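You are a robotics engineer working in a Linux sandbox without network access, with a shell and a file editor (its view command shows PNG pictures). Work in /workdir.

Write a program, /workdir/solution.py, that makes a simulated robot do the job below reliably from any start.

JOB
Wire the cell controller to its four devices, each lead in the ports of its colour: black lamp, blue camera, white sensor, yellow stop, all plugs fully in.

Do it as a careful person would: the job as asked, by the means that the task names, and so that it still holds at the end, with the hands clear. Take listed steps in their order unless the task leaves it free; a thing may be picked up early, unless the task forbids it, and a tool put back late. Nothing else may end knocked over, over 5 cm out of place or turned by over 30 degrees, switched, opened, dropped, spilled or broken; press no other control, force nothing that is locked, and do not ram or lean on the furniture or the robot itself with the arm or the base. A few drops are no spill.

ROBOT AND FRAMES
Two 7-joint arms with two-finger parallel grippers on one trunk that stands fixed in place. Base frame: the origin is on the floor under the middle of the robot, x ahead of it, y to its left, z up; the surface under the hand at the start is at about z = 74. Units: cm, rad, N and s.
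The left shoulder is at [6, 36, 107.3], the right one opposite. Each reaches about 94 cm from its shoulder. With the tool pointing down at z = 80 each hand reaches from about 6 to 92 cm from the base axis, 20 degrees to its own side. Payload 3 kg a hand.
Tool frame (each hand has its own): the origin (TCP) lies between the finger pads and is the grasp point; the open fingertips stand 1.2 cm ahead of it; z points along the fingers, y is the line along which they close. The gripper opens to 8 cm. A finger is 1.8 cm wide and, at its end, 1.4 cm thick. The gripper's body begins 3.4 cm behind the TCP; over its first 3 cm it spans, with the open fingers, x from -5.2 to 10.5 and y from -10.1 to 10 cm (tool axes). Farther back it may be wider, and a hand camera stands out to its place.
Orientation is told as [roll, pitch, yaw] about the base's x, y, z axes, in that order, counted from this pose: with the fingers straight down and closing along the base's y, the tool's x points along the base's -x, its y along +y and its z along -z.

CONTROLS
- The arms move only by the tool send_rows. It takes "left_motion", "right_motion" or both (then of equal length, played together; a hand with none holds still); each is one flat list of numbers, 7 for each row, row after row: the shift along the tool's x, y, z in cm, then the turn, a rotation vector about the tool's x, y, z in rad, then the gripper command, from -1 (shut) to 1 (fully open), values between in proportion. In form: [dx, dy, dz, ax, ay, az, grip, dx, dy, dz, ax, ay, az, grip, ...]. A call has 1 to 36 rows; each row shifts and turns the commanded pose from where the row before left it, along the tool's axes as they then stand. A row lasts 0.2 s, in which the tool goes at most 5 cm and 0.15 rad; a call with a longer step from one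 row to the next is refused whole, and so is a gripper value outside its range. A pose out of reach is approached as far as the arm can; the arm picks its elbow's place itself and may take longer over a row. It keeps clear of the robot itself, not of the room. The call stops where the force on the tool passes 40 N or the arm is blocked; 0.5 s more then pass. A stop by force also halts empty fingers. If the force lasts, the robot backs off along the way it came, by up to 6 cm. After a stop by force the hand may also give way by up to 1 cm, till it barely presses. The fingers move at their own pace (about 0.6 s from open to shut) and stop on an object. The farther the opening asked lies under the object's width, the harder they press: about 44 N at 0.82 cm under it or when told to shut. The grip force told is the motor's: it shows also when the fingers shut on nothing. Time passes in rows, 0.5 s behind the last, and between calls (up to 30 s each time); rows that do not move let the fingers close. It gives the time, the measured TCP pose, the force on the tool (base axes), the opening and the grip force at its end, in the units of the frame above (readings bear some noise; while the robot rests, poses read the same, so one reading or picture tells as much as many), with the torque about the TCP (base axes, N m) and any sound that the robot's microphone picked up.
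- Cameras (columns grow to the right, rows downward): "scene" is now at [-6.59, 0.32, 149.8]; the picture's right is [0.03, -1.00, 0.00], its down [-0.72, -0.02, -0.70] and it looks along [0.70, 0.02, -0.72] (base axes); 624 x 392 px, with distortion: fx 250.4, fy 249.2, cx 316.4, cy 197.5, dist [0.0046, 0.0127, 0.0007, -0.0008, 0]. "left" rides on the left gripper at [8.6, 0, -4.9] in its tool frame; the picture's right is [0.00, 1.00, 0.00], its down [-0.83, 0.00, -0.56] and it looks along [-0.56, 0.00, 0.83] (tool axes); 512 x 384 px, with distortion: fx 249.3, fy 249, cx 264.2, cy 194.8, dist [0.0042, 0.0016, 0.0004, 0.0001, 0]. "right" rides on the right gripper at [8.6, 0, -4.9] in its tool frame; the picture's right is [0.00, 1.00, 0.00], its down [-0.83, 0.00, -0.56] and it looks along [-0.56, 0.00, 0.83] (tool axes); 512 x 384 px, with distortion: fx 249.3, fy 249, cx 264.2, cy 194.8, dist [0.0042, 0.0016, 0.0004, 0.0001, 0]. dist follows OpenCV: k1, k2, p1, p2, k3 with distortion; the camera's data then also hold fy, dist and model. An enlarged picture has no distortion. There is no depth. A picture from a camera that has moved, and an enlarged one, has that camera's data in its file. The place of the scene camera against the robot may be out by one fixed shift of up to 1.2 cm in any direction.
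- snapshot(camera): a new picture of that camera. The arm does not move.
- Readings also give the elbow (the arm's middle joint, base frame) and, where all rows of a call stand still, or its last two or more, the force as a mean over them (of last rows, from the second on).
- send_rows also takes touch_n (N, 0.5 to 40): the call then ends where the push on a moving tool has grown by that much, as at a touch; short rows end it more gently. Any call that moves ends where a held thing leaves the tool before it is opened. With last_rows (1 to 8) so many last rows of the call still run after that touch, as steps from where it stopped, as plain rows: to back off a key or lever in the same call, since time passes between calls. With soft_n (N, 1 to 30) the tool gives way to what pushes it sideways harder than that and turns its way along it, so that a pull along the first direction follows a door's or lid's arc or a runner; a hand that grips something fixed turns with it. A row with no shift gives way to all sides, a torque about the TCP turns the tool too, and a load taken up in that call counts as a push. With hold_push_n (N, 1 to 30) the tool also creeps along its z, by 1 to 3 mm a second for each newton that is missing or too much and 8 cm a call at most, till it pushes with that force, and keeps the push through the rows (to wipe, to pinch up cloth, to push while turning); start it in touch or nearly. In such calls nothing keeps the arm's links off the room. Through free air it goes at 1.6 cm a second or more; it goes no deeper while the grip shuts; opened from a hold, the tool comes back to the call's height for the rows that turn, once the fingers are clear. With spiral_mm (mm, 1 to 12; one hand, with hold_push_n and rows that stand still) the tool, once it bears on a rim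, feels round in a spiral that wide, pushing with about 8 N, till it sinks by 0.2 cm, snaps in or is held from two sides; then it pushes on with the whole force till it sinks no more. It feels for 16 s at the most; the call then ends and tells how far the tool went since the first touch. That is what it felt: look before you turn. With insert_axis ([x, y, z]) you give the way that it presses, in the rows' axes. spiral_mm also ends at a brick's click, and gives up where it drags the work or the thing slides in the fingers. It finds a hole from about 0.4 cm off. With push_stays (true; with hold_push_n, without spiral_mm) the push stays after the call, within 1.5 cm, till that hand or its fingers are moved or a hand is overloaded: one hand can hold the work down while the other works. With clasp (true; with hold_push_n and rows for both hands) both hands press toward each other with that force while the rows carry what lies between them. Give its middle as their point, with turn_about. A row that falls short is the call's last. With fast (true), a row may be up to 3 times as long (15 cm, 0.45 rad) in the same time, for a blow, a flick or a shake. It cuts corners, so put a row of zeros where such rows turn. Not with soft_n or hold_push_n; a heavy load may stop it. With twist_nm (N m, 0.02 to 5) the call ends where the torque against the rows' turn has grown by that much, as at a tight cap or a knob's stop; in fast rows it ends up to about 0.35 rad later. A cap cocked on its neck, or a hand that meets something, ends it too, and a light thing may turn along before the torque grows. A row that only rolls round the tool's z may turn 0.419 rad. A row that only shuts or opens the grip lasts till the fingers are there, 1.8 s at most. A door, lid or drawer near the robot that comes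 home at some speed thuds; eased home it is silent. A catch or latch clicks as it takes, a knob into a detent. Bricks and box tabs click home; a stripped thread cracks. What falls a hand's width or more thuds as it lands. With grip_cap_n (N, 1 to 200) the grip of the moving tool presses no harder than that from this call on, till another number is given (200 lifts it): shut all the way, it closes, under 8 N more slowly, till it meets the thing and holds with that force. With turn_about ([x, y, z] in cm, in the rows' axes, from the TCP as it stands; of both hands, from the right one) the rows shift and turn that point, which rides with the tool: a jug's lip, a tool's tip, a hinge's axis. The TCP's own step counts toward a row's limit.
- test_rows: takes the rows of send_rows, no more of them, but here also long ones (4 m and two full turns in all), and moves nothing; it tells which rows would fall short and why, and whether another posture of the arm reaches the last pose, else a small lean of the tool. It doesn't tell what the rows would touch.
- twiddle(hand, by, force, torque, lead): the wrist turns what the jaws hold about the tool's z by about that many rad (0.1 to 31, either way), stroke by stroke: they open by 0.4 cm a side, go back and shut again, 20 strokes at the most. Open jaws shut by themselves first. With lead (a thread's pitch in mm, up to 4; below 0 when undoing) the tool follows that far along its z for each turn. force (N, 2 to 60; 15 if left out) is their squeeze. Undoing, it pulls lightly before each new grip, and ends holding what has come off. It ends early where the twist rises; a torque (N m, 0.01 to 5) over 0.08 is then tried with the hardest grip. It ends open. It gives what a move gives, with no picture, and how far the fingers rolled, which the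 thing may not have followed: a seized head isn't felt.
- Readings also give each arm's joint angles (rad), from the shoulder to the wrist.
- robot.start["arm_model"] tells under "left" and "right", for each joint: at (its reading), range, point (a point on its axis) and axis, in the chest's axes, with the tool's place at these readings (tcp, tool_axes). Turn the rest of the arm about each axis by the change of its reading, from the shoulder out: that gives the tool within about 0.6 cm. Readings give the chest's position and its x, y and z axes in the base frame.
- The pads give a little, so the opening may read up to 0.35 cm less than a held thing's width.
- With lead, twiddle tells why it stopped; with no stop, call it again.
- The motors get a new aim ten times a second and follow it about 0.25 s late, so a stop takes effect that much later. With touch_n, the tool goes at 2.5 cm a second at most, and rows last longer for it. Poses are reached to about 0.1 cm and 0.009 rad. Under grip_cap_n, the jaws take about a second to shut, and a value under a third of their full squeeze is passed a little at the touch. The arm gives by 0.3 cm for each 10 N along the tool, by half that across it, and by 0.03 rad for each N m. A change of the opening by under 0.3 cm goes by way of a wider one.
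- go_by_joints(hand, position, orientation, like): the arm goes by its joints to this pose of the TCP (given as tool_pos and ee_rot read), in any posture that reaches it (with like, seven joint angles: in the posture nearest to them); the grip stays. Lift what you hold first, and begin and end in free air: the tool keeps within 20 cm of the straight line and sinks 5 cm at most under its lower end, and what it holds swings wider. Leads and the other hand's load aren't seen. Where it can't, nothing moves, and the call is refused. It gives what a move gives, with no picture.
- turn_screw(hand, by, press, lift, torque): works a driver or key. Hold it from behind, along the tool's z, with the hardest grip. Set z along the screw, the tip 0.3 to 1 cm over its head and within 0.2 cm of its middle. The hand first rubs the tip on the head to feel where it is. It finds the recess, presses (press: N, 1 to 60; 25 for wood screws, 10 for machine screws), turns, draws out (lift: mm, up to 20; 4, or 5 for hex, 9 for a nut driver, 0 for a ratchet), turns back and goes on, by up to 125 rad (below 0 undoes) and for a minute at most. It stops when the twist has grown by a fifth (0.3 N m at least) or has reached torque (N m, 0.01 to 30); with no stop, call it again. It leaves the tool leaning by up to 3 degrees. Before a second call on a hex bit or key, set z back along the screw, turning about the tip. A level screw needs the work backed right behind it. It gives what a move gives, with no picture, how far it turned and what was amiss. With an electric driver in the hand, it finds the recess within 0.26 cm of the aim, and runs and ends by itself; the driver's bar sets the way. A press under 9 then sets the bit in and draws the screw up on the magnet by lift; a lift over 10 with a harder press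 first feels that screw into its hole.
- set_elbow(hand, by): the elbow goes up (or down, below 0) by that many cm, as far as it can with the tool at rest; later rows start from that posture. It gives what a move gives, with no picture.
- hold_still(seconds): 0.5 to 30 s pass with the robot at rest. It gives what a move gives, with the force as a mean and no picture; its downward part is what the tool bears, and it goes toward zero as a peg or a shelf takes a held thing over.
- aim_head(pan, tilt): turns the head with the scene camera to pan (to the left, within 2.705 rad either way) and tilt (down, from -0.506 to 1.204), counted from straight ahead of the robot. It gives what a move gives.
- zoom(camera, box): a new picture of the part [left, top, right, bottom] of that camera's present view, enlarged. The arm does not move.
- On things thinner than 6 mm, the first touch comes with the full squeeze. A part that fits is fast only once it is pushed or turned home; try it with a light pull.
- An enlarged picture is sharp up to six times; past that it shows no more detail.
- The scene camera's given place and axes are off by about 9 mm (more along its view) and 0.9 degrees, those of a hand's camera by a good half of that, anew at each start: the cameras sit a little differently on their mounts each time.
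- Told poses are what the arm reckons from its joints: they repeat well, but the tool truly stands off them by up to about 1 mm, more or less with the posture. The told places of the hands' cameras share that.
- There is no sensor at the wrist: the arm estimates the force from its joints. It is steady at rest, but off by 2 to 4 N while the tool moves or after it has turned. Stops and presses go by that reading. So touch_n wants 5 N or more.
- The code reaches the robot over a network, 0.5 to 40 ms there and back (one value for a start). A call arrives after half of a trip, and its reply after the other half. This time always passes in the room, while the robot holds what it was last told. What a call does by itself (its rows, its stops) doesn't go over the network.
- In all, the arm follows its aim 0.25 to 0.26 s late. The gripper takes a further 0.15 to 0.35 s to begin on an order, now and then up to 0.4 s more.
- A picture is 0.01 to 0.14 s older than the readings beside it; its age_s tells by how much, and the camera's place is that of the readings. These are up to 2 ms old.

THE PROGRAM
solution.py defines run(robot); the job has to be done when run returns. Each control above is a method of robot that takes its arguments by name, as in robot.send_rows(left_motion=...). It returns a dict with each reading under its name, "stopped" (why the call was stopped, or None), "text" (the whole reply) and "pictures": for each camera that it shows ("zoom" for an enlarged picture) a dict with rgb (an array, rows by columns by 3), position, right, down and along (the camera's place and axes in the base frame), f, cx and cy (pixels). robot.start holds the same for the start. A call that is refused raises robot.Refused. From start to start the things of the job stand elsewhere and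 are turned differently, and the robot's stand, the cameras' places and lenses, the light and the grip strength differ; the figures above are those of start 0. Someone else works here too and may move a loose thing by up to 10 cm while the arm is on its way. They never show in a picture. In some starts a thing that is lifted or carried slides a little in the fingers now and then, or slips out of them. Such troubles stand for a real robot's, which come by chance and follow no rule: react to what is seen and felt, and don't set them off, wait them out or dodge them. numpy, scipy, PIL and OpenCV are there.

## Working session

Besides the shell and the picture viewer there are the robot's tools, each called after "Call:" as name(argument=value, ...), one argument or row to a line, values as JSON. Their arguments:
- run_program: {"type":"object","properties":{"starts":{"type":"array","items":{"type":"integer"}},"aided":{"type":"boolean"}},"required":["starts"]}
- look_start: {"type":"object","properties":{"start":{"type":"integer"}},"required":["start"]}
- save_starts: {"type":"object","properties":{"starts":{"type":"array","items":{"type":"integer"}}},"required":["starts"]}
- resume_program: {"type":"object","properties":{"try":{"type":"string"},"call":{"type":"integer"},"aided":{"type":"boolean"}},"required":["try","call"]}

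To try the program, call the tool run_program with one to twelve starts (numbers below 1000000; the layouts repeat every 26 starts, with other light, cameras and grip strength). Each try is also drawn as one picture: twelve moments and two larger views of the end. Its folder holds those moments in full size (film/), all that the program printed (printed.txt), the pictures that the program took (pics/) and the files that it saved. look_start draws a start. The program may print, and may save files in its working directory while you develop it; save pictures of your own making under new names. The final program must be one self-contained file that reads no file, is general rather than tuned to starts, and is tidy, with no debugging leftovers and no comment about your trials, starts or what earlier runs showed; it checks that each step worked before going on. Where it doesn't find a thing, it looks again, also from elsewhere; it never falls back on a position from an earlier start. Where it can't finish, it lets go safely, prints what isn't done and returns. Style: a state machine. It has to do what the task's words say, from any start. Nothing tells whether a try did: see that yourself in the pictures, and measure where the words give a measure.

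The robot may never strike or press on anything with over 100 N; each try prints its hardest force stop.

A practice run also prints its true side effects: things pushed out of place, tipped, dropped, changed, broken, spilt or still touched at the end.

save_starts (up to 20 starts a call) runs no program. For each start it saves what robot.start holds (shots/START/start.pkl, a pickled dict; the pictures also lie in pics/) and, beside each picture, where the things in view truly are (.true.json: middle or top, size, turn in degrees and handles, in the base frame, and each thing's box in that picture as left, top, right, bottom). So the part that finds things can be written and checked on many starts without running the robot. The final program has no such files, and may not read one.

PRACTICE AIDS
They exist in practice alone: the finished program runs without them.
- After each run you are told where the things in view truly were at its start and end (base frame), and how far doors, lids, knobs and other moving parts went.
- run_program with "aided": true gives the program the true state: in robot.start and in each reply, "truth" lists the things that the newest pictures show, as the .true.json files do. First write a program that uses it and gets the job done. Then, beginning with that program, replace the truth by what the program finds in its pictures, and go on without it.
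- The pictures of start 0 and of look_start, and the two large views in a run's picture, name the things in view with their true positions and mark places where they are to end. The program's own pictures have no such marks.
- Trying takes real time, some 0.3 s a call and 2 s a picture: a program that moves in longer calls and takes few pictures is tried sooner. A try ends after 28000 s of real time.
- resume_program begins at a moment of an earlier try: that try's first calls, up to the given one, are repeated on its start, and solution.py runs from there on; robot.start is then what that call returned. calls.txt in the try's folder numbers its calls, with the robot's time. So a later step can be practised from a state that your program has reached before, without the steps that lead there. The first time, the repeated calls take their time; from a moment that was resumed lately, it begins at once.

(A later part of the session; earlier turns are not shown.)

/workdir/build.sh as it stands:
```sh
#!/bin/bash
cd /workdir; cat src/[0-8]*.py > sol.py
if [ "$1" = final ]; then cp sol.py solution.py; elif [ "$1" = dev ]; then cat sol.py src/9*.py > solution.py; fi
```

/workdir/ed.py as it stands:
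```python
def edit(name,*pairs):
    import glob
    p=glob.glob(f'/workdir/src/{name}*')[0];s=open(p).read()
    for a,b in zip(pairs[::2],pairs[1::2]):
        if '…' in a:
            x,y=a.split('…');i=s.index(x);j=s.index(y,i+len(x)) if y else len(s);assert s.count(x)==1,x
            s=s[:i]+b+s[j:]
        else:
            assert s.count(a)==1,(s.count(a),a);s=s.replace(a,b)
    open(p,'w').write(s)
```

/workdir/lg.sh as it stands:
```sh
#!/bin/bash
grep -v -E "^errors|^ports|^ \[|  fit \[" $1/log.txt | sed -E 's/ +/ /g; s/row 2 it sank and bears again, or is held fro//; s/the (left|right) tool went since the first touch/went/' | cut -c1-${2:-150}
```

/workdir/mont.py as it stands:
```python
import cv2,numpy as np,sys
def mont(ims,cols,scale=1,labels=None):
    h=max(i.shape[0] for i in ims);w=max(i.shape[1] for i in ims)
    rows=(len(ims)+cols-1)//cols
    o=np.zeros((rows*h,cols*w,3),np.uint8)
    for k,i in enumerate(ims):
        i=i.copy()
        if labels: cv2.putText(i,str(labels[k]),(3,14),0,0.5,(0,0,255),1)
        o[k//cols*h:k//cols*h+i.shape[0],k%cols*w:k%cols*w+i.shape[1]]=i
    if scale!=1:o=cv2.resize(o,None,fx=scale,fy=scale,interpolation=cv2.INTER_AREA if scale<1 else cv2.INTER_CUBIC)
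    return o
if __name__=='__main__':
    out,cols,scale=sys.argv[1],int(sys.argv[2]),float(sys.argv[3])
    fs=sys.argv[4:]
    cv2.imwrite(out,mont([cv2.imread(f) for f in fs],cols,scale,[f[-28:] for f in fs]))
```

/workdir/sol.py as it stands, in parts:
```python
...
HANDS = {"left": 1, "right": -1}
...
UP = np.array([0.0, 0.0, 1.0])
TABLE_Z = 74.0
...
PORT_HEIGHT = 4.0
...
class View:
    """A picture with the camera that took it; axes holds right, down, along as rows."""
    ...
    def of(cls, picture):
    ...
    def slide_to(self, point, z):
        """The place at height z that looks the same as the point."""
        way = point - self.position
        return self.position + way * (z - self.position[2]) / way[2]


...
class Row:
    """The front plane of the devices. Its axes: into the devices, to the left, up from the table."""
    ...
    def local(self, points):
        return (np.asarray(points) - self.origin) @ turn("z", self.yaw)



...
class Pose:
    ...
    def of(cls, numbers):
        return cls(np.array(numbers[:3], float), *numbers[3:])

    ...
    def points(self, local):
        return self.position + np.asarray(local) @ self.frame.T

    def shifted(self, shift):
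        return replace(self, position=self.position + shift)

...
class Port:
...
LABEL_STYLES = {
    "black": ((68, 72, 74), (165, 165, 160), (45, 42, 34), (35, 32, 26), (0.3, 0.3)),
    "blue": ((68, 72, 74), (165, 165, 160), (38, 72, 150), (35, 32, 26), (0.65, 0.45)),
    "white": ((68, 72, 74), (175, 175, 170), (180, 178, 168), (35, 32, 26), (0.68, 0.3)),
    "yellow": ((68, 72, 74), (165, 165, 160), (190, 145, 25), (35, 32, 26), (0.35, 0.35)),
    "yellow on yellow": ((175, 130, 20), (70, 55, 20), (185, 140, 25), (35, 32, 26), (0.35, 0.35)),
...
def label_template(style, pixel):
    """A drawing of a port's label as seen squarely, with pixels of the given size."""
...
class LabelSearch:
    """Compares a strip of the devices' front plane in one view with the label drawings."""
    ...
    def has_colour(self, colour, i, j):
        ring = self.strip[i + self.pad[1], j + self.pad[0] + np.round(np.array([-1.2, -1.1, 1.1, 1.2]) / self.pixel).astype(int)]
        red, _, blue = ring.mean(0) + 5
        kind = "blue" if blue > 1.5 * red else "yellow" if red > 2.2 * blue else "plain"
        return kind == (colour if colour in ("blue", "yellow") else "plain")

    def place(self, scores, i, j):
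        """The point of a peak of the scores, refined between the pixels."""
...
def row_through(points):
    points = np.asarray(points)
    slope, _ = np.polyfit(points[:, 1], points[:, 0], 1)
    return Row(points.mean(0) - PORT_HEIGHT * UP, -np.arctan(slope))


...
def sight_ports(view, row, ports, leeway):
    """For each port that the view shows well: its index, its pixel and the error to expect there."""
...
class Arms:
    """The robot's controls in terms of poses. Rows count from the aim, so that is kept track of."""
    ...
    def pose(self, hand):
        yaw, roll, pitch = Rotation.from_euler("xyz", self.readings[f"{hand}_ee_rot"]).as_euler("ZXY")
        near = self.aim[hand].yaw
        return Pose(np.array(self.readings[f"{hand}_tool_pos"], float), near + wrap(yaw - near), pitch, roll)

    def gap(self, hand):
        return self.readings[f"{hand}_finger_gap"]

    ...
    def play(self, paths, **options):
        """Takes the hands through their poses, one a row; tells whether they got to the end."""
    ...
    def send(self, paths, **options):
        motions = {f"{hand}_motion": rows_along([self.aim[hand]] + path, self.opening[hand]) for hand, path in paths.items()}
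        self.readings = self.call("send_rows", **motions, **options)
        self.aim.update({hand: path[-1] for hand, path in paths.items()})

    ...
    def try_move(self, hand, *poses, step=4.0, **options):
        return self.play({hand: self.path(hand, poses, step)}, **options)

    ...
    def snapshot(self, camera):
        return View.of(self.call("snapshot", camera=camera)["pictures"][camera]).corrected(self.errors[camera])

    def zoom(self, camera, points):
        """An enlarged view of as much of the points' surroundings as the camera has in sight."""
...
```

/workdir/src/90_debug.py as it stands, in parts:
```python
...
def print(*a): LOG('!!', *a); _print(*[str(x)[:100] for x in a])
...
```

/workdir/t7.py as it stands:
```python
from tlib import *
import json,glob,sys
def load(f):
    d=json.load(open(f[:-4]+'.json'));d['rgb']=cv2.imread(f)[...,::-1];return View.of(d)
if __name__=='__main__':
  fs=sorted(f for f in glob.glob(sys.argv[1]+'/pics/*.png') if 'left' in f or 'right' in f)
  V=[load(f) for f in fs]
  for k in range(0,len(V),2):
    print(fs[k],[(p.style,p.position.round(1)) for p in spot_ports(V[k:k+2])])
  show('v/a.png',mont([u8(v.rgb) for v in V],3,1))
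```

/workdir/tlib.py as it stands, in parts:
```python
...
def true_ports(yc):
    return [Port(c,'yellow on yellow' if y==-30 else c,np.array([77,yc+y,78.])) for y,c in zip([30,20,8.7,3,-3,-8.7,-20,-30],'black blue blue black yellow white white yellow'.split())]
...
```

View /workdir/v/a.png

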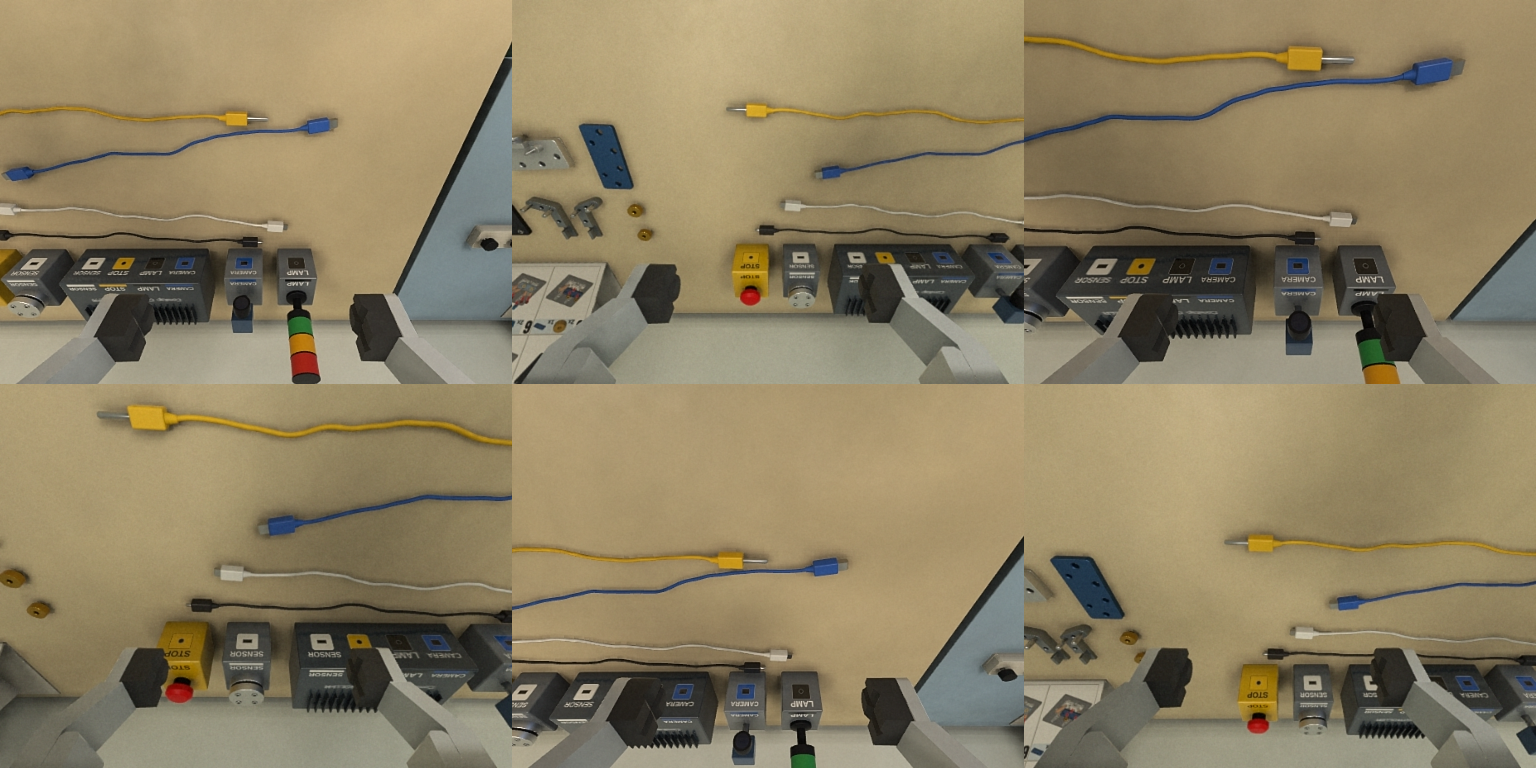

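```bash
cd /workdir && cat > e3.py <<'EOF'
from ed import edit
edit('20','''def spot_ports(views):…def sight_ports(''','''def distinct(hits):
    """The best of the (score, port) pairs, with no label twice and no more than two of a colour."""
    chosen = []
    for score, port in sorted(hits, key=lambda hit: -hit[0]):
        if sum(other.colour == port.colour for _, other in chosen) < 2 and all(
                abs(other.position[1] - port.position[1]) > (6 if other.colour == port.colour else 2.5) for _, other in chosen):
            chosen.append((score, port))
    return chosen


def labels_in_row(view):
    """(score, port) pairs for the blue, white and yellow labels that stand in one row in the view."""
    pixel, hits = 0.125, []
    templates = {style: label_template(style, pixel) for style in LABEL_STYLES if style != "black"}
    for ahead in np.arange(55.0, 96.0, 2.0):
        search = LabelSearch(view, Row(np.array([ahead, 0.0, TABLE_Z]), 0.0), (-60, 60),
                             (PORT_HEIGHT - 1.5, PORT_HEIGHT + 1.5), pixel)
        for style, template in templates.items():
            scores, colour = search.scores(template), style.split()[0]
            for i, j in np.argwhere((scores > 0.55) & (scores == ndimage.maximum_filter(scores, 15))):
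                if search.has_colour(colour, i, j):
                    position = view.slide_to(search.place(scores, i, j), TABLE_Z + PORT_HEIGHT)
                    hits.append((scores[i, j], Port(colour, style, position)))
    best = [port.position for _, port in sorted(hits, key=lambda hit: -hit[0])[:12]]
    rows = [row_through([a, b]) for a, b in product(best, best) if a[1] - b[1] > 8]
    choices = [distinct([hit for hit in hits if abs(row.local(hit[1].position)[0]) < 0.6]) for row in rows]
    return max(choices, key=lambda chosen: sum((score - 0.5) ** 2 for score, _ in chosen), default=[])


def spot_ports(views):
    """The blue, white and yellow ports, roughly, anywhere within the arms' reach."""
    return [port for _, port in distinct([hit for view in views for hit in labels_in_row(view)])]


''','for leeway in (3.0, 0.4):','for leeway in (3.5, 2.0, 0.4):')
edit('70','''        self.ports = spot_ports([self.arms.first_views[hand] for hand in HANDS])
        for ahead, side in ((55, 18), (42, 25)):''','''        views = [self.arms.snapshot(hand) for hand in HANDS]
        self.ports = spot_ports(views)
        for ahead, side in ((55, 18), (55, 30), (50, 12)):''','''                self.ports = spot_ports([self.arms.snapshot(hand) for hand in HANDS])''','''                views += [self.arms.snapshot(hand) for hand in HANDS]
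                self.ports = spot_ports(views)''')
EOF
python3 e3.py && ./build.sh dev; ls shots | tr '\n' ' '; nproc
```

```text
0 1 10 11 12 13 14 15 16 17 18 19 2 20 21 22 23 24 25 3 4 5 6 7 8 9 2
```

Call:
save_starts(
  starts=[33,101,102,103,104,105,106,107,108,109,110,111,112,113,114,115,116,117,118,119],
)

```text
shots/33: start.pkl, pics/000_scene.true.json, pics/000_right.true.json, pics/000_left.true.json
shots/101: start.pkl, pics/000_scene.true.json, pics/000_right.true.json, pics/000_left.true.json
shots/102: start.pkl, pics/000_scene.true.json, pics/000_right.true.json, pics/000_left.true.json
shots/103: start.pkl, pics/000_scene.true.json, pics/000_right.true.json, pics/000_left.true.json
shots/104: start.pkl, pics/000_scene.true.json, pics/000_right.true.json, pics/000_left.true.json
shots/105: start.pkl, pics/000_scene.true.json, pics/000_right.true.json, pics/000_left.true.json
shots/106: start.pkl, pics/000_scene.true.json, pics/000_right.true.json, pics/000_left.true.json
shots/107: start.pkl, pics/000_scene.true.json, pics/000_right.true.json, pics/000_left.true.json
shots/108: start.pkl, pics/000_scene.true.json, pics/000_right.true.json, pics/000_left.true.json
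shots/109: start.pkl, pics/000_scene.true.json, pics/000_right.true.json, pics/000_left.true.json
shots/110: start.pkl, pics/000_scene.true.json, pics/000_right.true.json, pics/000_left.true.json
shots/111: start.pkl, pics/000_scene.true.json, pics/000_right.true.json, pics/000_left.true.json
shots/112: start.pkl, pics/000_scene.true.json, pics/000_right.true.json, pics/000_left.true.json
shots/113: start.pkl, pics/000_scene.true.json, pics/000_right.true.json, pics/000_left.true.json
shots/114: start.pkl, pics/000_scene.true.json, pics/000_right.true.json, pics/000_left.true.json
shots/115: start.pkl, pics/000_scene.true.json, pics/000_right.true.json, pics/000_left.true.json
shots/116: start.pkl, pics/000_scene.true.json, pics/000_right.true.json, pics/000_left.true.json
shots/117: start.pkl, pics/000_scene.true.json, pics/000_right.true.json, pics/000_left.true.json
shots/118: start.pkl, pics/000_scene.true.json, pics/000_right.true.json, pics/000_left.true.json
shots/119: start.pkl, pics/000_scene.true.json, pics/000_right.true.json, pics/000_left.true.json
```

Call:
save_starts(
  starts=[120,121,122,123,124,125,126,127,128,129,130,131,132,133,134,135,136,137,138,139],
)

```text
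shots/120: start.pkl, pics/000_scene.true.json, pics/000_right.true.json, pics/000_left.true.json
shots/121: start.pkl, pics/000_scene.true.json, pics/000_right.true.json, pics/000_left.true.json
shots/122: start.pkl, pics/000_scene.true.json, pics/000_right.true.json, pics/000_left.true.json
shots/123: start.pkl, pics/000_scene.true.json, pics/000_right.true.json, pics/000_left.true.json
shots/124: start.pkl, pics/000_scene.true.json, pics/000_right.true.json, pics/000_left.true.json
shots/125: start.pkl, pics/000_scene.true.json, pics/000_right.true.json, pics/000_left.true.json
shots/126: start.pkl, pics/000_scene.true.json, pics/000_right.true.json, pics/000_left.true.json
shots/127: start.pkl, pics/000_scene.true.json, pics/000_right.true.json, pics/000_left.true.json
shots/128: start.pkl, pics/000_scene.true.json, pics/000_right.true.json, pics/000_left.true.json
shots/129: start.pkl, pics/000_scene.true.json, pics/000_right.true.json, pics/000_left.true.json
shots/130: start.pkl, pics/000_scene.true.json, pics/000_right.true.json, pics/000_left.true.json
shots/131: start.pkl, pics/000_scene.true.json, pics/000_right.true.json, pics/000_left.true.json
shots/132: start.pkl, pics/000_scene.true.json, pics/000_right.true.json, pics/000_left.true.json
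shots/133: start.pkl, pics/000_scene.true.json, pics/000_right.true.json, pics/000_left.true.json
shots/134: start.pkl, pics/000_scene.true.json, pics/000_right.true.json, pics/000_left.true.json
shots/135: start.pkl, pics/000_scene.true.json, pics/000_right.true.json, pics/000_left.true.json
shots/136: start.pkl, pics/000_scene.true.json, pics/000_right.true.json, pics/000_left.true.json
shots/137: start.pkl, pics/000_scene.true.json, pics/000_right.true.json, pics/000_left.true.json
shots/138: start.pkl, pics/000_scene.true.json, pics/000_right.true.json, pics/000_left.true.json
shots/139: start.pkl, pics/000_scene.true.json, pics/000_right.true.json, pics/000_left.true.json
```

Call:
save_starts(
  starts=[140,141,142,143,144,145,146,147,148,149,150,151,152,153,154,155,156,157,158,159],
)

```text
shots/140: start.pkl, pics/000_scene.true.json, pics/000_right.true.json, pics/000_left.true.json
shots/141: start.pkl, pics/000_scene.true.json, pics/000_right.true.json, pics/000_left.true.json
shots/142: start.pkl, pics/000_scene.true.json, pics/000_right.true.json, pics/000_left.true.json
shots/143: start.pkl, pics/000_scene.true.json, pics/000_right.true.json, pics/000_left.true.json
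shots/144: start.pkl, pics/000_scene.true.json, pics/000_right.true.json, pics/000_left.true.json
shots/145: start.pkl, pics/000_scene.true.json, pics/000_right.true.json, pics/000_left.true.json
shots/146: start.pkl, pics/000_scene.true.json, pics/000_right.true.json, pics/000_left.true.json
shots/147: start.pkl, pics/000_scene.true.json, pics/000_right.true.json, pics/000_left.true.json
shots/148: start.pkl, pics/000_scene.true.json, pics/000_right.true.json, pics/000_left.true.json
shots/149: start.pkl, pics/000_scene.true.json, pics/000_right.true.json, pics/000_left.true.json
shots/150: start.pkl, pics/000_scene.true.json, pics/000_right.true.json, pics/000_left.true.json
shots/151: start.pkl, pics/000_scene.true.json, pics/000_right.true.json, pics/000_left.true.json
shots/152: start.pkl, pics/000_scene.true.json, pics/000_right.true.json, pics/000_left.true.json
shots/153: start.pkl, pics/000_scene.true.json, pics/000_right.true.json, pics/000_left.true.json
shots/154: start.pkl, pics/000_scene.true.json, pics/000_right.true.json, pics/000_left.true.json
shots/155: start.pkl, pics/000_scene.true.json, pics/000_right.true.json, pics/000_left.true.json
shots/156: start.pkl, pics/000_scene.true.json, pics/000_right.true.json, pics/000_left.true.json
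shots/157: start.pkl, pics/000_scene.true.json, pics/000_right.true.json, pics/000_left.true.json
shots/158: start.pkl, pics/000_scene.true.json, pics/000_right.true.json, pics/000_left.true.json
shots/159: start.pkl, pics/000_scene.true.json, pics/000_right.true.json, pics/000_left.true.json
```

```bash
cd /workdir && cat > t8.py <<'EOF'
from tlib import *
import glob
n=0;mx=0;t=time.time()
for f in sorted(glob.glob('shots/*/start.pkl')):
    d=pickle.load(open(f,'rb'));V=[View.of(d['pictures'][h]) for h in HANDS]
    P=spot_ports(V)
    def err(yc):return [min(np.linalg.norm(p.position-q.position) for q in true_ports(yc) if q.style==p.style) for p in P]
    e=min((err(yc) for yc in (-5,0,5)),key=sum);n+=1
    if len(P)<6 or max(e)>2.5:print(f,len(P),np.round(e,1),[p.style for p,x in zip(P,e) if x>2.5])
print(n,(time.time()-t)/n)
EOF
python3 t8.py; python3 t7.py runs/014_start33 | cut -c1-330
```

```text
shots/14/start.pkl 5 [1.  1.  1.  1.1 0.3] []
shots/150/start.pkl 6 [2.  0.7 2.1 1.6 2.6 0.6] ['blue']
shots/155/start.pkl 6 [1.8 0.6 0.5 0.8 2.8 0.9] ['yellow on yellow']
86 1.8065743474073188
runs/014_start33/pics/000_left.png [('white', array([ 77.8, -20.9,  78. ])), ('white', array([77.8, -9.6, 78. ])), ('yellow', array([77.8, -3.8, 78. ])), ('blue', array([77.8,  7.9, 78. ])), ('yellow on yellow', array([ 75.8, -30.4,  78. ])), ('blue', array([77.7, 19.3, 78. ]))]
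runs/014_start33/pics/002_left.png [('white', array([77.9, -9.6, 78. ])), ('white', array([ 75.7, -20.3,  78. ])), ('yellow', array([77.9, -3.9, 78. ])), ('yellow on yellow', array([ 75.7, -29.8,  78. ])), ('blue', array([75.8,  6.7, 78. ])), ('blue', array([77.8, 19.4, 78. ]))]
runs/014_start33/pics/006_left.png [('white', array([ 74.9, -20.9,  78. ])), ('white', array([78.1, -9.8, 78. ])), ('yellow on yellow', array([ 74.9, -30.3,  78. ])), ('blue', array([78.1,  7.8, 78. ])), ('blue', array([78.1, 19.3, 78. ]))]
```

```bash
cd /workdir && python3 - <<'EOF'
from ed import edit
edit('70','''            return self.calibrate_hands if self.tries["calibration"] < 3 else self.report
''','''            return self.find_ports
''')
EOF
./build.sh dev; ./lg.sh runs/014_start31 110 | grep -B2 "did not shut" | head -12; grep -A2 "^errors" runs/014_start31/log.txt | head -1 | cut -c1-300
```

```text
#135 t=208 carry black right d=4.0 [49.9 -8.46 4.17] -> [45.97 -0.69 3.98] B<K Y<KWB 
 gap 0.27 z 75.35
!! take_hold: the fingers did not shut on the black lead alone
--
#179 t=289 carry blue left d=7.5 [50.44 7.53 -0.25] -> [46.93 7.41 1.5 ] Y<KB 
 gap 0.29 z 75.33
!! take_hold: the fingers did not shut on the blue lead alone
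#191 t=303 carry blue left d=7.0 [50.85 7.14 -0.21] -> [46.97 7.91 1.5 ] Y<B 
 gap 0.29 z 75.28
!! take_hold: the fingers did not shut on the blue lead alone
--
#253 t=395 carry yellow left d=4.0 [52.93 4.77 1.43] -> [50.18 6.4 1.5 ] 
errors {'left': array([-0.05, -0.29,  0.46,  0.01, -0.  , -0.  ]), 'right': array([ 0.19,  0.43, -0.2 ,  0.  ,  0.01, -0.01]), 'scene': array([ 2.64,  0.15,  1.24, -0.01, -0.01,  0.  ])}
```

```bash
cd /workdir && cat sol.py > solution.py && cat >> solution.py <<'EOF'

def run(robot):
    a = Arms(robot); h='left'; a.opening[h]=0.2
    def P(t): print(t, a.gap(h), a.readings[h+'_finger_force'], a.pose(h).position[2], a.readings.get('stopped'))
    P('start'); a.play({h:[a.aim[h]]*4}); P('wait')
    cv2.imwrite('z0.png', a.zoom(h, a.aim[h].points([(0,-2,-1),(0,2,-1)])).rgb[...,::-1].astype(np.uint8))
    a.try_move(h, a.aim[h].shifted(8*UP), step=2.5); P('lift')
    cv2.imwrite('z1.png', a.zoom(h, a.aim[h].points([(0,-2,-1),(0,2,-1)])).rgb[...,::-1].astype(np.uint8))
    a.try_move(h, a.aim[h].shifted(np.array([0,8,15])), step=2.5); P('lift')
    cv2.imwrite('z2.png', a.zoom(h, a.aim[h].points([(0,-2,-1),(0,2,-1)])).rgb[...,::-1].astype(np.uint8))
EOF
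cat t4.py; python3 t4.py 'runs/014_start31/*_map.pkl' | cut -c1-170 | tail -8
```

```text
from tlib import *
import glob,sys
def LV(d):return View(**dict(d,rgb=d['rgb'].astype(np.float32)))
ims=[];n=0
for f in sorted(sum((glob.glob(d) for d in sys.argv[1:]),[])):
    d=pickle.load(open(f,'rb'));V=[LV(v) for v in d['views']];row=Row(*d['row']);P=[Port(**p) for p in d['ports']]
    m=TableMap(V,row);n+=1
    lost=[p.colour for p in P if p.filled and not m.cable_at(p)]
    L=[m.lead(c,[p for p in P if p.colour==c and p.filled and m.cable_at(p)]) for c in COLOURS];bad=[c for c,l in zip(COLOURS,L) if l is None]
    for l in filter(None,L):
        for e in l.loose_ends:
            p=l.from_end(e)[0];tr=[t for t in d['truth'] or [] if t['name']==l.colour+' plug']
            if len(tr)==2:
                tr=min(tr,key=lambda t:np.linalg.norm(t['centre']-p));ty=np.radians(tr['yaw']+90);c=tr['centre']-heading(ty)*(TIP_LENGTH[l.colour]-1)/2
                if np.linalg.norm((p-c)[:2])>.9 or abs(wrap(l.yaws(e)[0]-ty))>.3:bad.append((l.colour,(p-c)[:2].round(1),round(wrap(l.yaws(e)[0]-ty),2)))
    if bad or lost:print(f,bad,lost);ims.append(draw(m,L))
print(n,'maps')
if ims:show('v/a.png',mont(ims[:8],2))
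22 maps
```

Call:
resume_program(
  try="014_start31",
  call=184,
)

```text
start 31: the program ran to its end; ended at 301 s after 9 calls; force stops 0; side effects: cell blue lead is still touched; picture: runs/018_start31/film.png
truly, at the start (base frame, cm): yellow lead middle [54.8, -14.1, 74.3]; yellow plug middle [53.9, 10.8, 74.7], turned 2.0 degrees; yellow plug middle [55.3, -39.1, 74.7], turned -178.0 degrees; blue lead middle [64.3, -11.5, 74.3]; blue plug middle [60.0, 12.2, 74.7], turned 11.0 degrees; blue plug middle [69.0, -35.2, 74.7], turned -169.0 degrees; black lead middle [69.1, -19.2, 74.3]; black plug middle [64.6, 4.4, 74.7], turned 10.0 degrees; black plug middle [73.3, -42.8, 74.7], turned -170.0 degrees; white lead middle [73.3, 5.2, 74.3]; white plug middle [74.8, 29.1, 74.7], turned -3.0 degrees; white plug middle [72.1, -18.7, 74.7], turned 177.0 degrees
truly, at the end (base frame, cm): yellow lead middle [54.2, -14.1, 74.3]; yellow plug middle [53.6, 10.9, 74.7], turned 0.0 degrees; yellow plug middle [55.3, -39.1, 74.7], turned -172.0 degrees; blue lead middle [45.0, 9.4, 85.8]; blue plug middle [57.0, 14.7, 95.2], turned -131.0 degrees; blue plug middle [45.9, -7.6, 74.7], turned -164.0 degrees; black lead middle [64.5, 11.4, 76.0]; black plug middle [75.5, -2.0, 78.0], turned -90.0 degrees; white lead middle [63.3, -19.6, 75.9]; white plug middle [75.5, -13.7, 78.0], turned -90.0 degrees; white plug middle [75.5, -25.0, 78.0], turned -90.0 degrees; palm cover middle [57.0, -57.9, 74.4], turned -2.0 degrees; thumb nut middle [67.5, -56.5, 74.7], turned 90.0 degrees; thumb nut middle [73.7, -56.5, 74.7], turned 90.0 degrees; gripper palm middle [55.7, -70.0, 76.0], turned -87.0 degrees; left gripper finger middle [69.8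, -64.9, 75.6], turned -90.0 degrees
start 0.29 44.0 75.34 None
wait 0.37 12.9 75.34 None
lift 0.37 12.5 83.22 None
lift 0.37 13.1 98.24 None
```

```bash
cd /workdir && python3 - <<'EOF'
from ed import edit
edit('70','CABLE_GAPS = (0.35, 0.7)','CABLE_GAPS = (0.25, 0.7)')
edit('50','''        self.play({hand: [self.aim[hand]]})''','''        self.play({hand: [self.aim[hand]] * 3})''','self.opening[hand] + 0.12','self.opening[hand] + 0.08')
EOF
./build.sh dev; python3 mont.py v/a.png 5 0.56 $(ls runs/014_start31/map*.png | head -15) $(ls runs/014_start45/map*.png | awk 'NR%2==1' | head -15)
```

```text
(no output)
```

View /workdir/v/a.png

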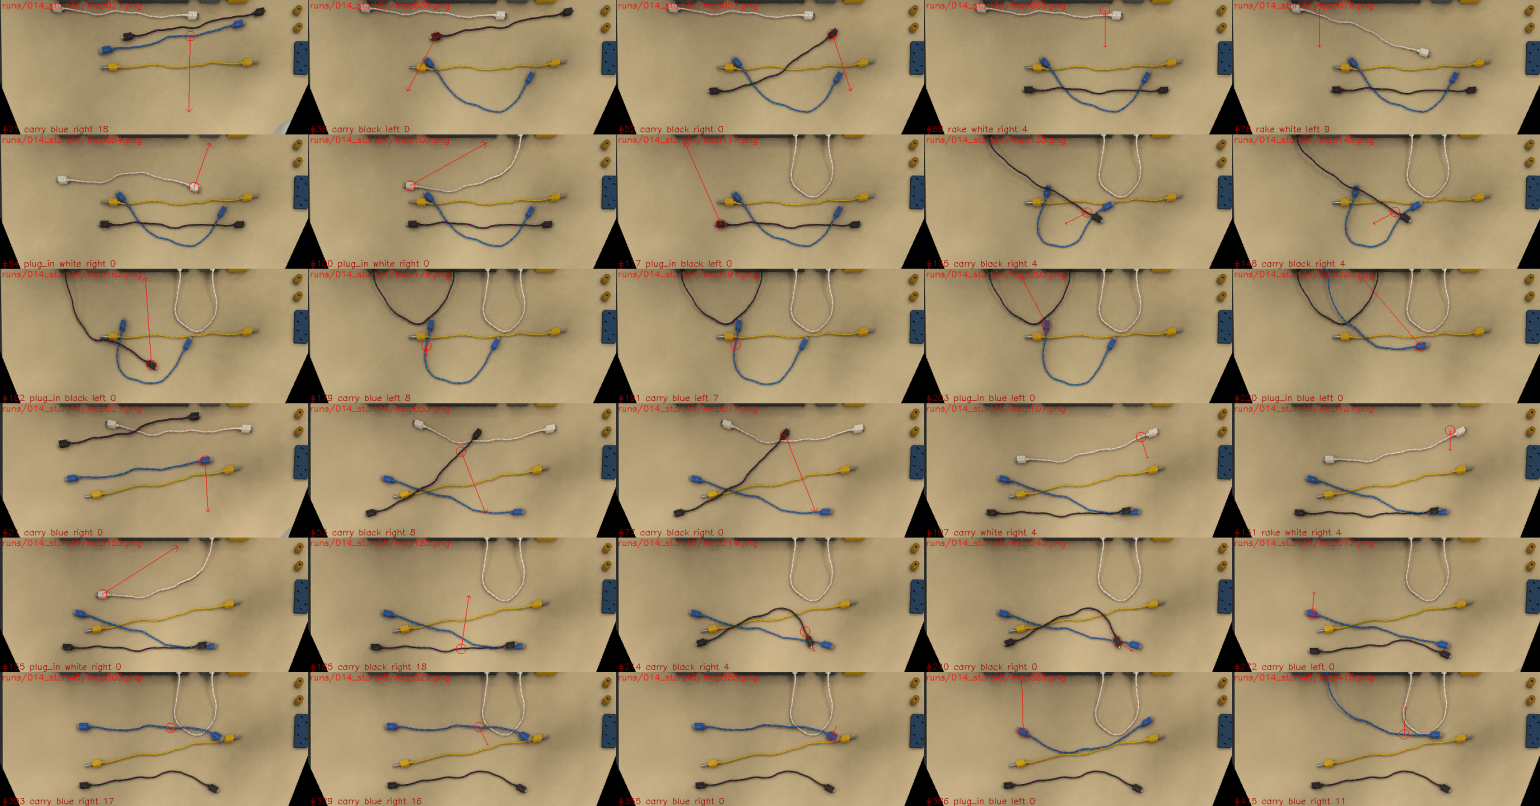

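```bash
cd /workdir && cat sol.py > solution.py && cat >> solution.py <<'EOF'

def run(robot):
    a = Arms(robot); h='right'; a.opening[h]=3; ims=[]
    def P(t):
        print(t, a.gap(h), a.readings[h+'_finger_force'], a.pose(h).position, a.readings[h+'_force'], str(a.readings.get('stopped'))[:60])
        ims.append(np.hstack([robot.zoom(camera='scene', box=[220,130,440,268])['pictures']['zoom']['rgb'][:384], a.snapshot(h).rgb]))
    P('start')
    a.opening[h]=0; a.send({h:[a.aim[h]]}, grip_cap_n=10); P('close 10')
    a.send({h:[a.aim[h]]*3}, grip_cap_n=200); P('close 44')
    a.aim[h]=a.pose(h); a.try_move(h, a.aim[h].shifted(8*UP), step=2.5); P('lift')
    cv2.imwrite('z.png', np.vstack([np.hstack(ims[:2]),np.hstack(ims[2:])])[...,::-1].astype(np.uint8))
EOF
```

```text
(no output)
```

Call:
resume_program(
  try="014_start46",
  call=26,
)

```text
start 46: the program ran to its end; ended at 35 s after 14 calls; force stops 0; side effects: cell white lead b is still touched; picture: runs/019_start46/film.png
truly, at the start (base frame, cm): yellow lead middle [49.8, 5.8, 74.3]; yellow plug middle [48.0, 30.7, 74.7], turned 4.0 degrees; yellow plug middle [51.3, -19.1, 74.7], turned -176.0 degrees; blue lead middle [69.6, 10.7, 74.3]; blue plug middle [67.5, 34.7, 74.7], turned 5.0 degrees; blue plug middle [71.9, -13.4, 74.7], turned -175.0 degrees; black lead middle [68.4, -7.2, 74.3]; black plug middle [62.8, 16.1, 74.7], turned 13.0 degrees; black plug middle [73.8, -30.6, 74.7], turned -167.0 degrees; white lead middle [67.4, -1.0, 74.3]; white plug middle [69.6, 22.8, 74.7], turned -5.0 degrees; white plug middle [65.5, -24.9, 74.7], turned 175.0 degrees
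truly, at the end (base frame, cm): yellow lead middle [49.8, 5.8, 74.3]; yellow plug middle [48.0, 30.7, 74.7], turned 4.0 degrees; yellow plug middle [51.3, -19.1, 74.7], turned -176.0 degrees; blue lead middle [69.6, 10.7, 74.3]; blue plug middle [67.6, 34.6, 74.7], turned 4.0 degrees; blue plug middle [72.0, -13.3, 74.7], turned -174.0 degrees; black lead middle [67.7, -8.0, 74.9]; black plug middle [63.3, 15.0, 74.7], turned 13.0 degrees; black plug middle [73.8, -30.7, 74.7], turned -166.0 degrees; white lead middle [66.5, -1.9, 76.9]; white plug middle [70.0, 21.4, 74.8], turned -10.0 degrees; white plug middle [65.5, -24.9, 82.7], turned 175.0 degrees; thumb nut middle [67.5, -51.5, 74.7], turned 90.0 degrees; thumb nut middle [73.7, -51.5, 74.7], turned 90.0 degrees; palm cover middle [57.0, -52.9, 74.4], turned -2.0 degrees; left gripper finger middle [69.8, -59.9, 75.6], turned -90.0 degrees
start 2.94 0.1 [ 65.58 -24.26  75.7 ] [-0.5, -0.2, -0.3] None
close 10 1.67 8.1 [ 65.59 -24.24  75.8 ] [-0.6, 0.4, 2.2] None
close 44 1.62 30.7 [ 65.6  -24.24  75.8 ] [-0.3, -0.5, 2.9] None
lift 1.62 31.1 [ 65.56 -24.15  83.76] [0.4, 0.9, -1.1] None
```

```bash
cd /workdir && python3 mont.py v/a.png 1 0.68 $(ls -d runs/*_start46 | tail -1)/z.png
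```

```text
(no output)
```

View /workdir/v/a.png

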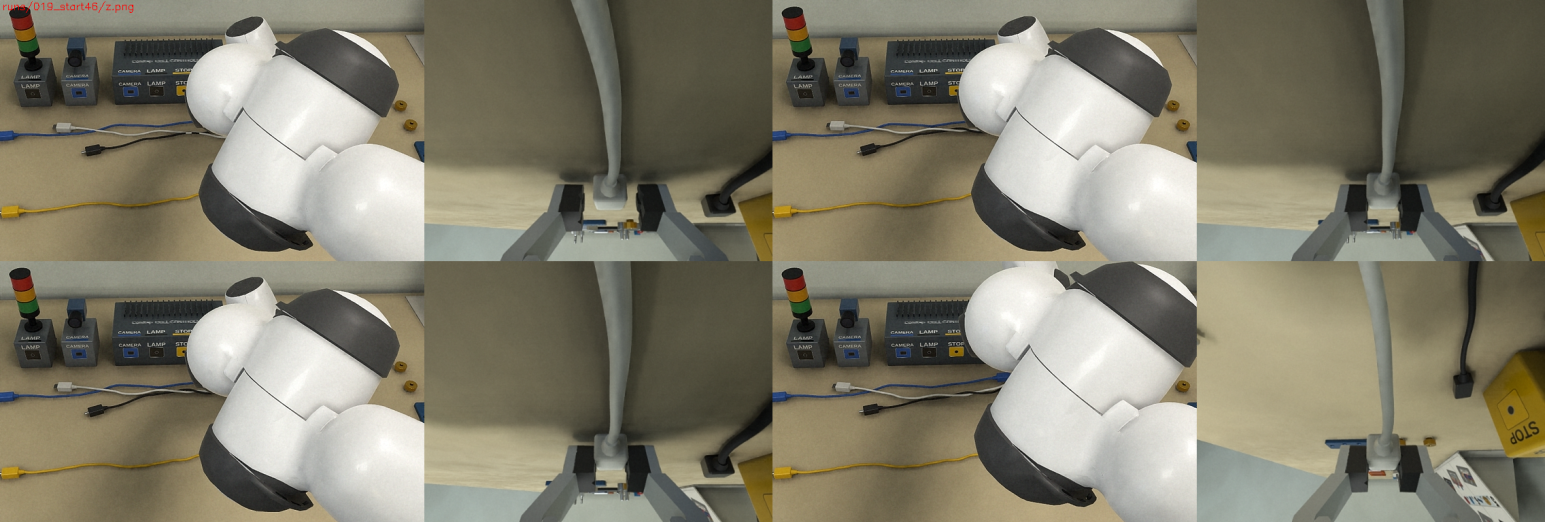

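```bash
cd /workdir && sed -i "s/, grip_cap_n=10)/)/; s/, grip_cap_n=200)/)/" solution.py && sed -i "s/^    P('start')$/    pass/; s/^    cv2.imwrite('z.png'.*//" solution.py
```

```text
(no output)
```

Call:
resume_program(
  try="014_start46",
  call=26,
)

```text
start 46: the program ran to its end; ended at 34 s after 12 calls; force stops 1, the hardest at 40 N; side effects: cell white lead b is still touched; cell white lead is still touched; picture: runs/020_start46/film.png
truly, at the start (base frame, cm): yellow lead middle [49.8, 5.8, 74.3]; yellow plug middle [48.0, 30.7, 74.7], turned 4.0 degrees; yellow plug middle [51.3, -19.1, 74.7], turned -176.0 degrees; blue lead middle [69.6, 10.7, 74.3]; blue plug middle [67.5, 34.7, 74.7], turned 5.0 degrees; blue plug middle [71.9, -13.4, 74.7], turned -175.0 degrees; black lead middle [68.4, -7.2, 74.3]; black plug middle [62.8, 16.1, 74.7], turned 13.0 degrees; black plug middle [73.8, -30.6, 74.7], turned -167.0 degrees; white lead middle [67.4, -1.0, 74.3]; white plug middle [69.6, 22.8, 74.7], turned -5.0 degrees; white plug middle [65.5, -24.9, 74.7], turned 175.0 degrees
truly, at the end (base frame, cm): yellow lead middle [49.8, 5.8, 74.3]; yellow plug middle [48.0, 30.7, 74.7], turned 4.0 degrees; yellow plug middle [51.3, -19.2, 74.7], turned -175.0 degrees; blue lead middle [71.1, 10.9, 74.3]; blue plug middle [67.4, 34.7, 74.7], turned 7.0 degrees; blue plug middle [72.9, -13.1, 74.7], turned 174.0 degrees; black lead middle [59.7, -16.3, 74.5]; black plug middle [65.3, -3.0, 74.7], turned -105.0 degrees; black plug middle [73.0, -33.3, 74.7], turned -131.0 degrees; white lead middle [59.7, -11.2, 76.4]; white plug middle [71.5, -1.4, 74.9], turned -90.0 degrees; white plug middle [65.6, -27.3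, 82.1], turned -178.0 degrees; thumb nut middle [67.5, -51.5, 74.7], turned 90.0 degrees; thumb nut middle [73.7, -51.5, 74.7], turned 90.0 degrees; palm cover middle [57.0, -52.9, 74.4], turned -2.0 degrees; left gripper finger middle [69.8, -59.9, 75.6], turned -90.0 degrees
close 10 0.3 34.8 [ 65.61 -24.13  75.89] [-0.5, 0.9, 2.6] stopped in row 1 (right hand): the force on the tool passed 
close 44 0.3 34.6 [ 65.62 -24.15  75.89] [-0.6, 0.8, 2.9] None
lift 0.3 35.0 [ 65.56 -24.25  83.78] [0.7, -0.9, -2.2] None
```

```bash
cd /workdir; python3 - <<'EOF'
import pickle,numpy as np
np.set_printoptions(precision=2,suppress=True)
d=pickle.load(open('shots/0/start.pkl','rb'));m=d['arm_model']['right']
print(m if not isinstance(m,dict) else {k:np.array(v) if k!='joints' else v for k,v in m.items()})
EOF
```

```text
{'at': array([ 0.11,  0.  ,  0.08,  2.15, -0.  ,  0.99,  0.19]), 'range': array([[-2.86,  2.86],
       [-1.73,  1.73],
       [-2.86,  2.86],
       [ 0.1 ,  3.04],
       [-2.86,  2.86],
       [-0.58,  3.12],
       [-3.65,  2.08]]), 'point': array([[  6.  , -36.  ,   0.  ],
       [  6.  , -36.  ,   0.  ],
       [  6.11, -35.99,  31.6 ],
       [ 14.21, -34.4 ,  31.57],
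       [ 50.19, -27.34,  17.49],
       [ 50.19, -27.34,  17.49],
       [ 58.84, -25.65,   6.8 ]]), 'axis': array([[ 0.  ,  0.  ,  1.  ],
       [-0.11,  0.99,  0.  ],
       [ 0.  ,  0.  ,  1.  ],
       [-0.19,  0.98,  0.  ],
       [ 0.82,  0.16, -0.55],
       [-0.19,  0.98, -0.  ],
       [ 0.  , -0.  , -1.  ]]), 'slides': array([False, False, False, False, False, False, False]), 'tcp': array([ 58.85, -25.65,  -3.2 ]), 'tool_axes': array([[-1., -0., -0.],
       [-0.,  1., -0.],
       [ 0., -0., -1.]])}
```

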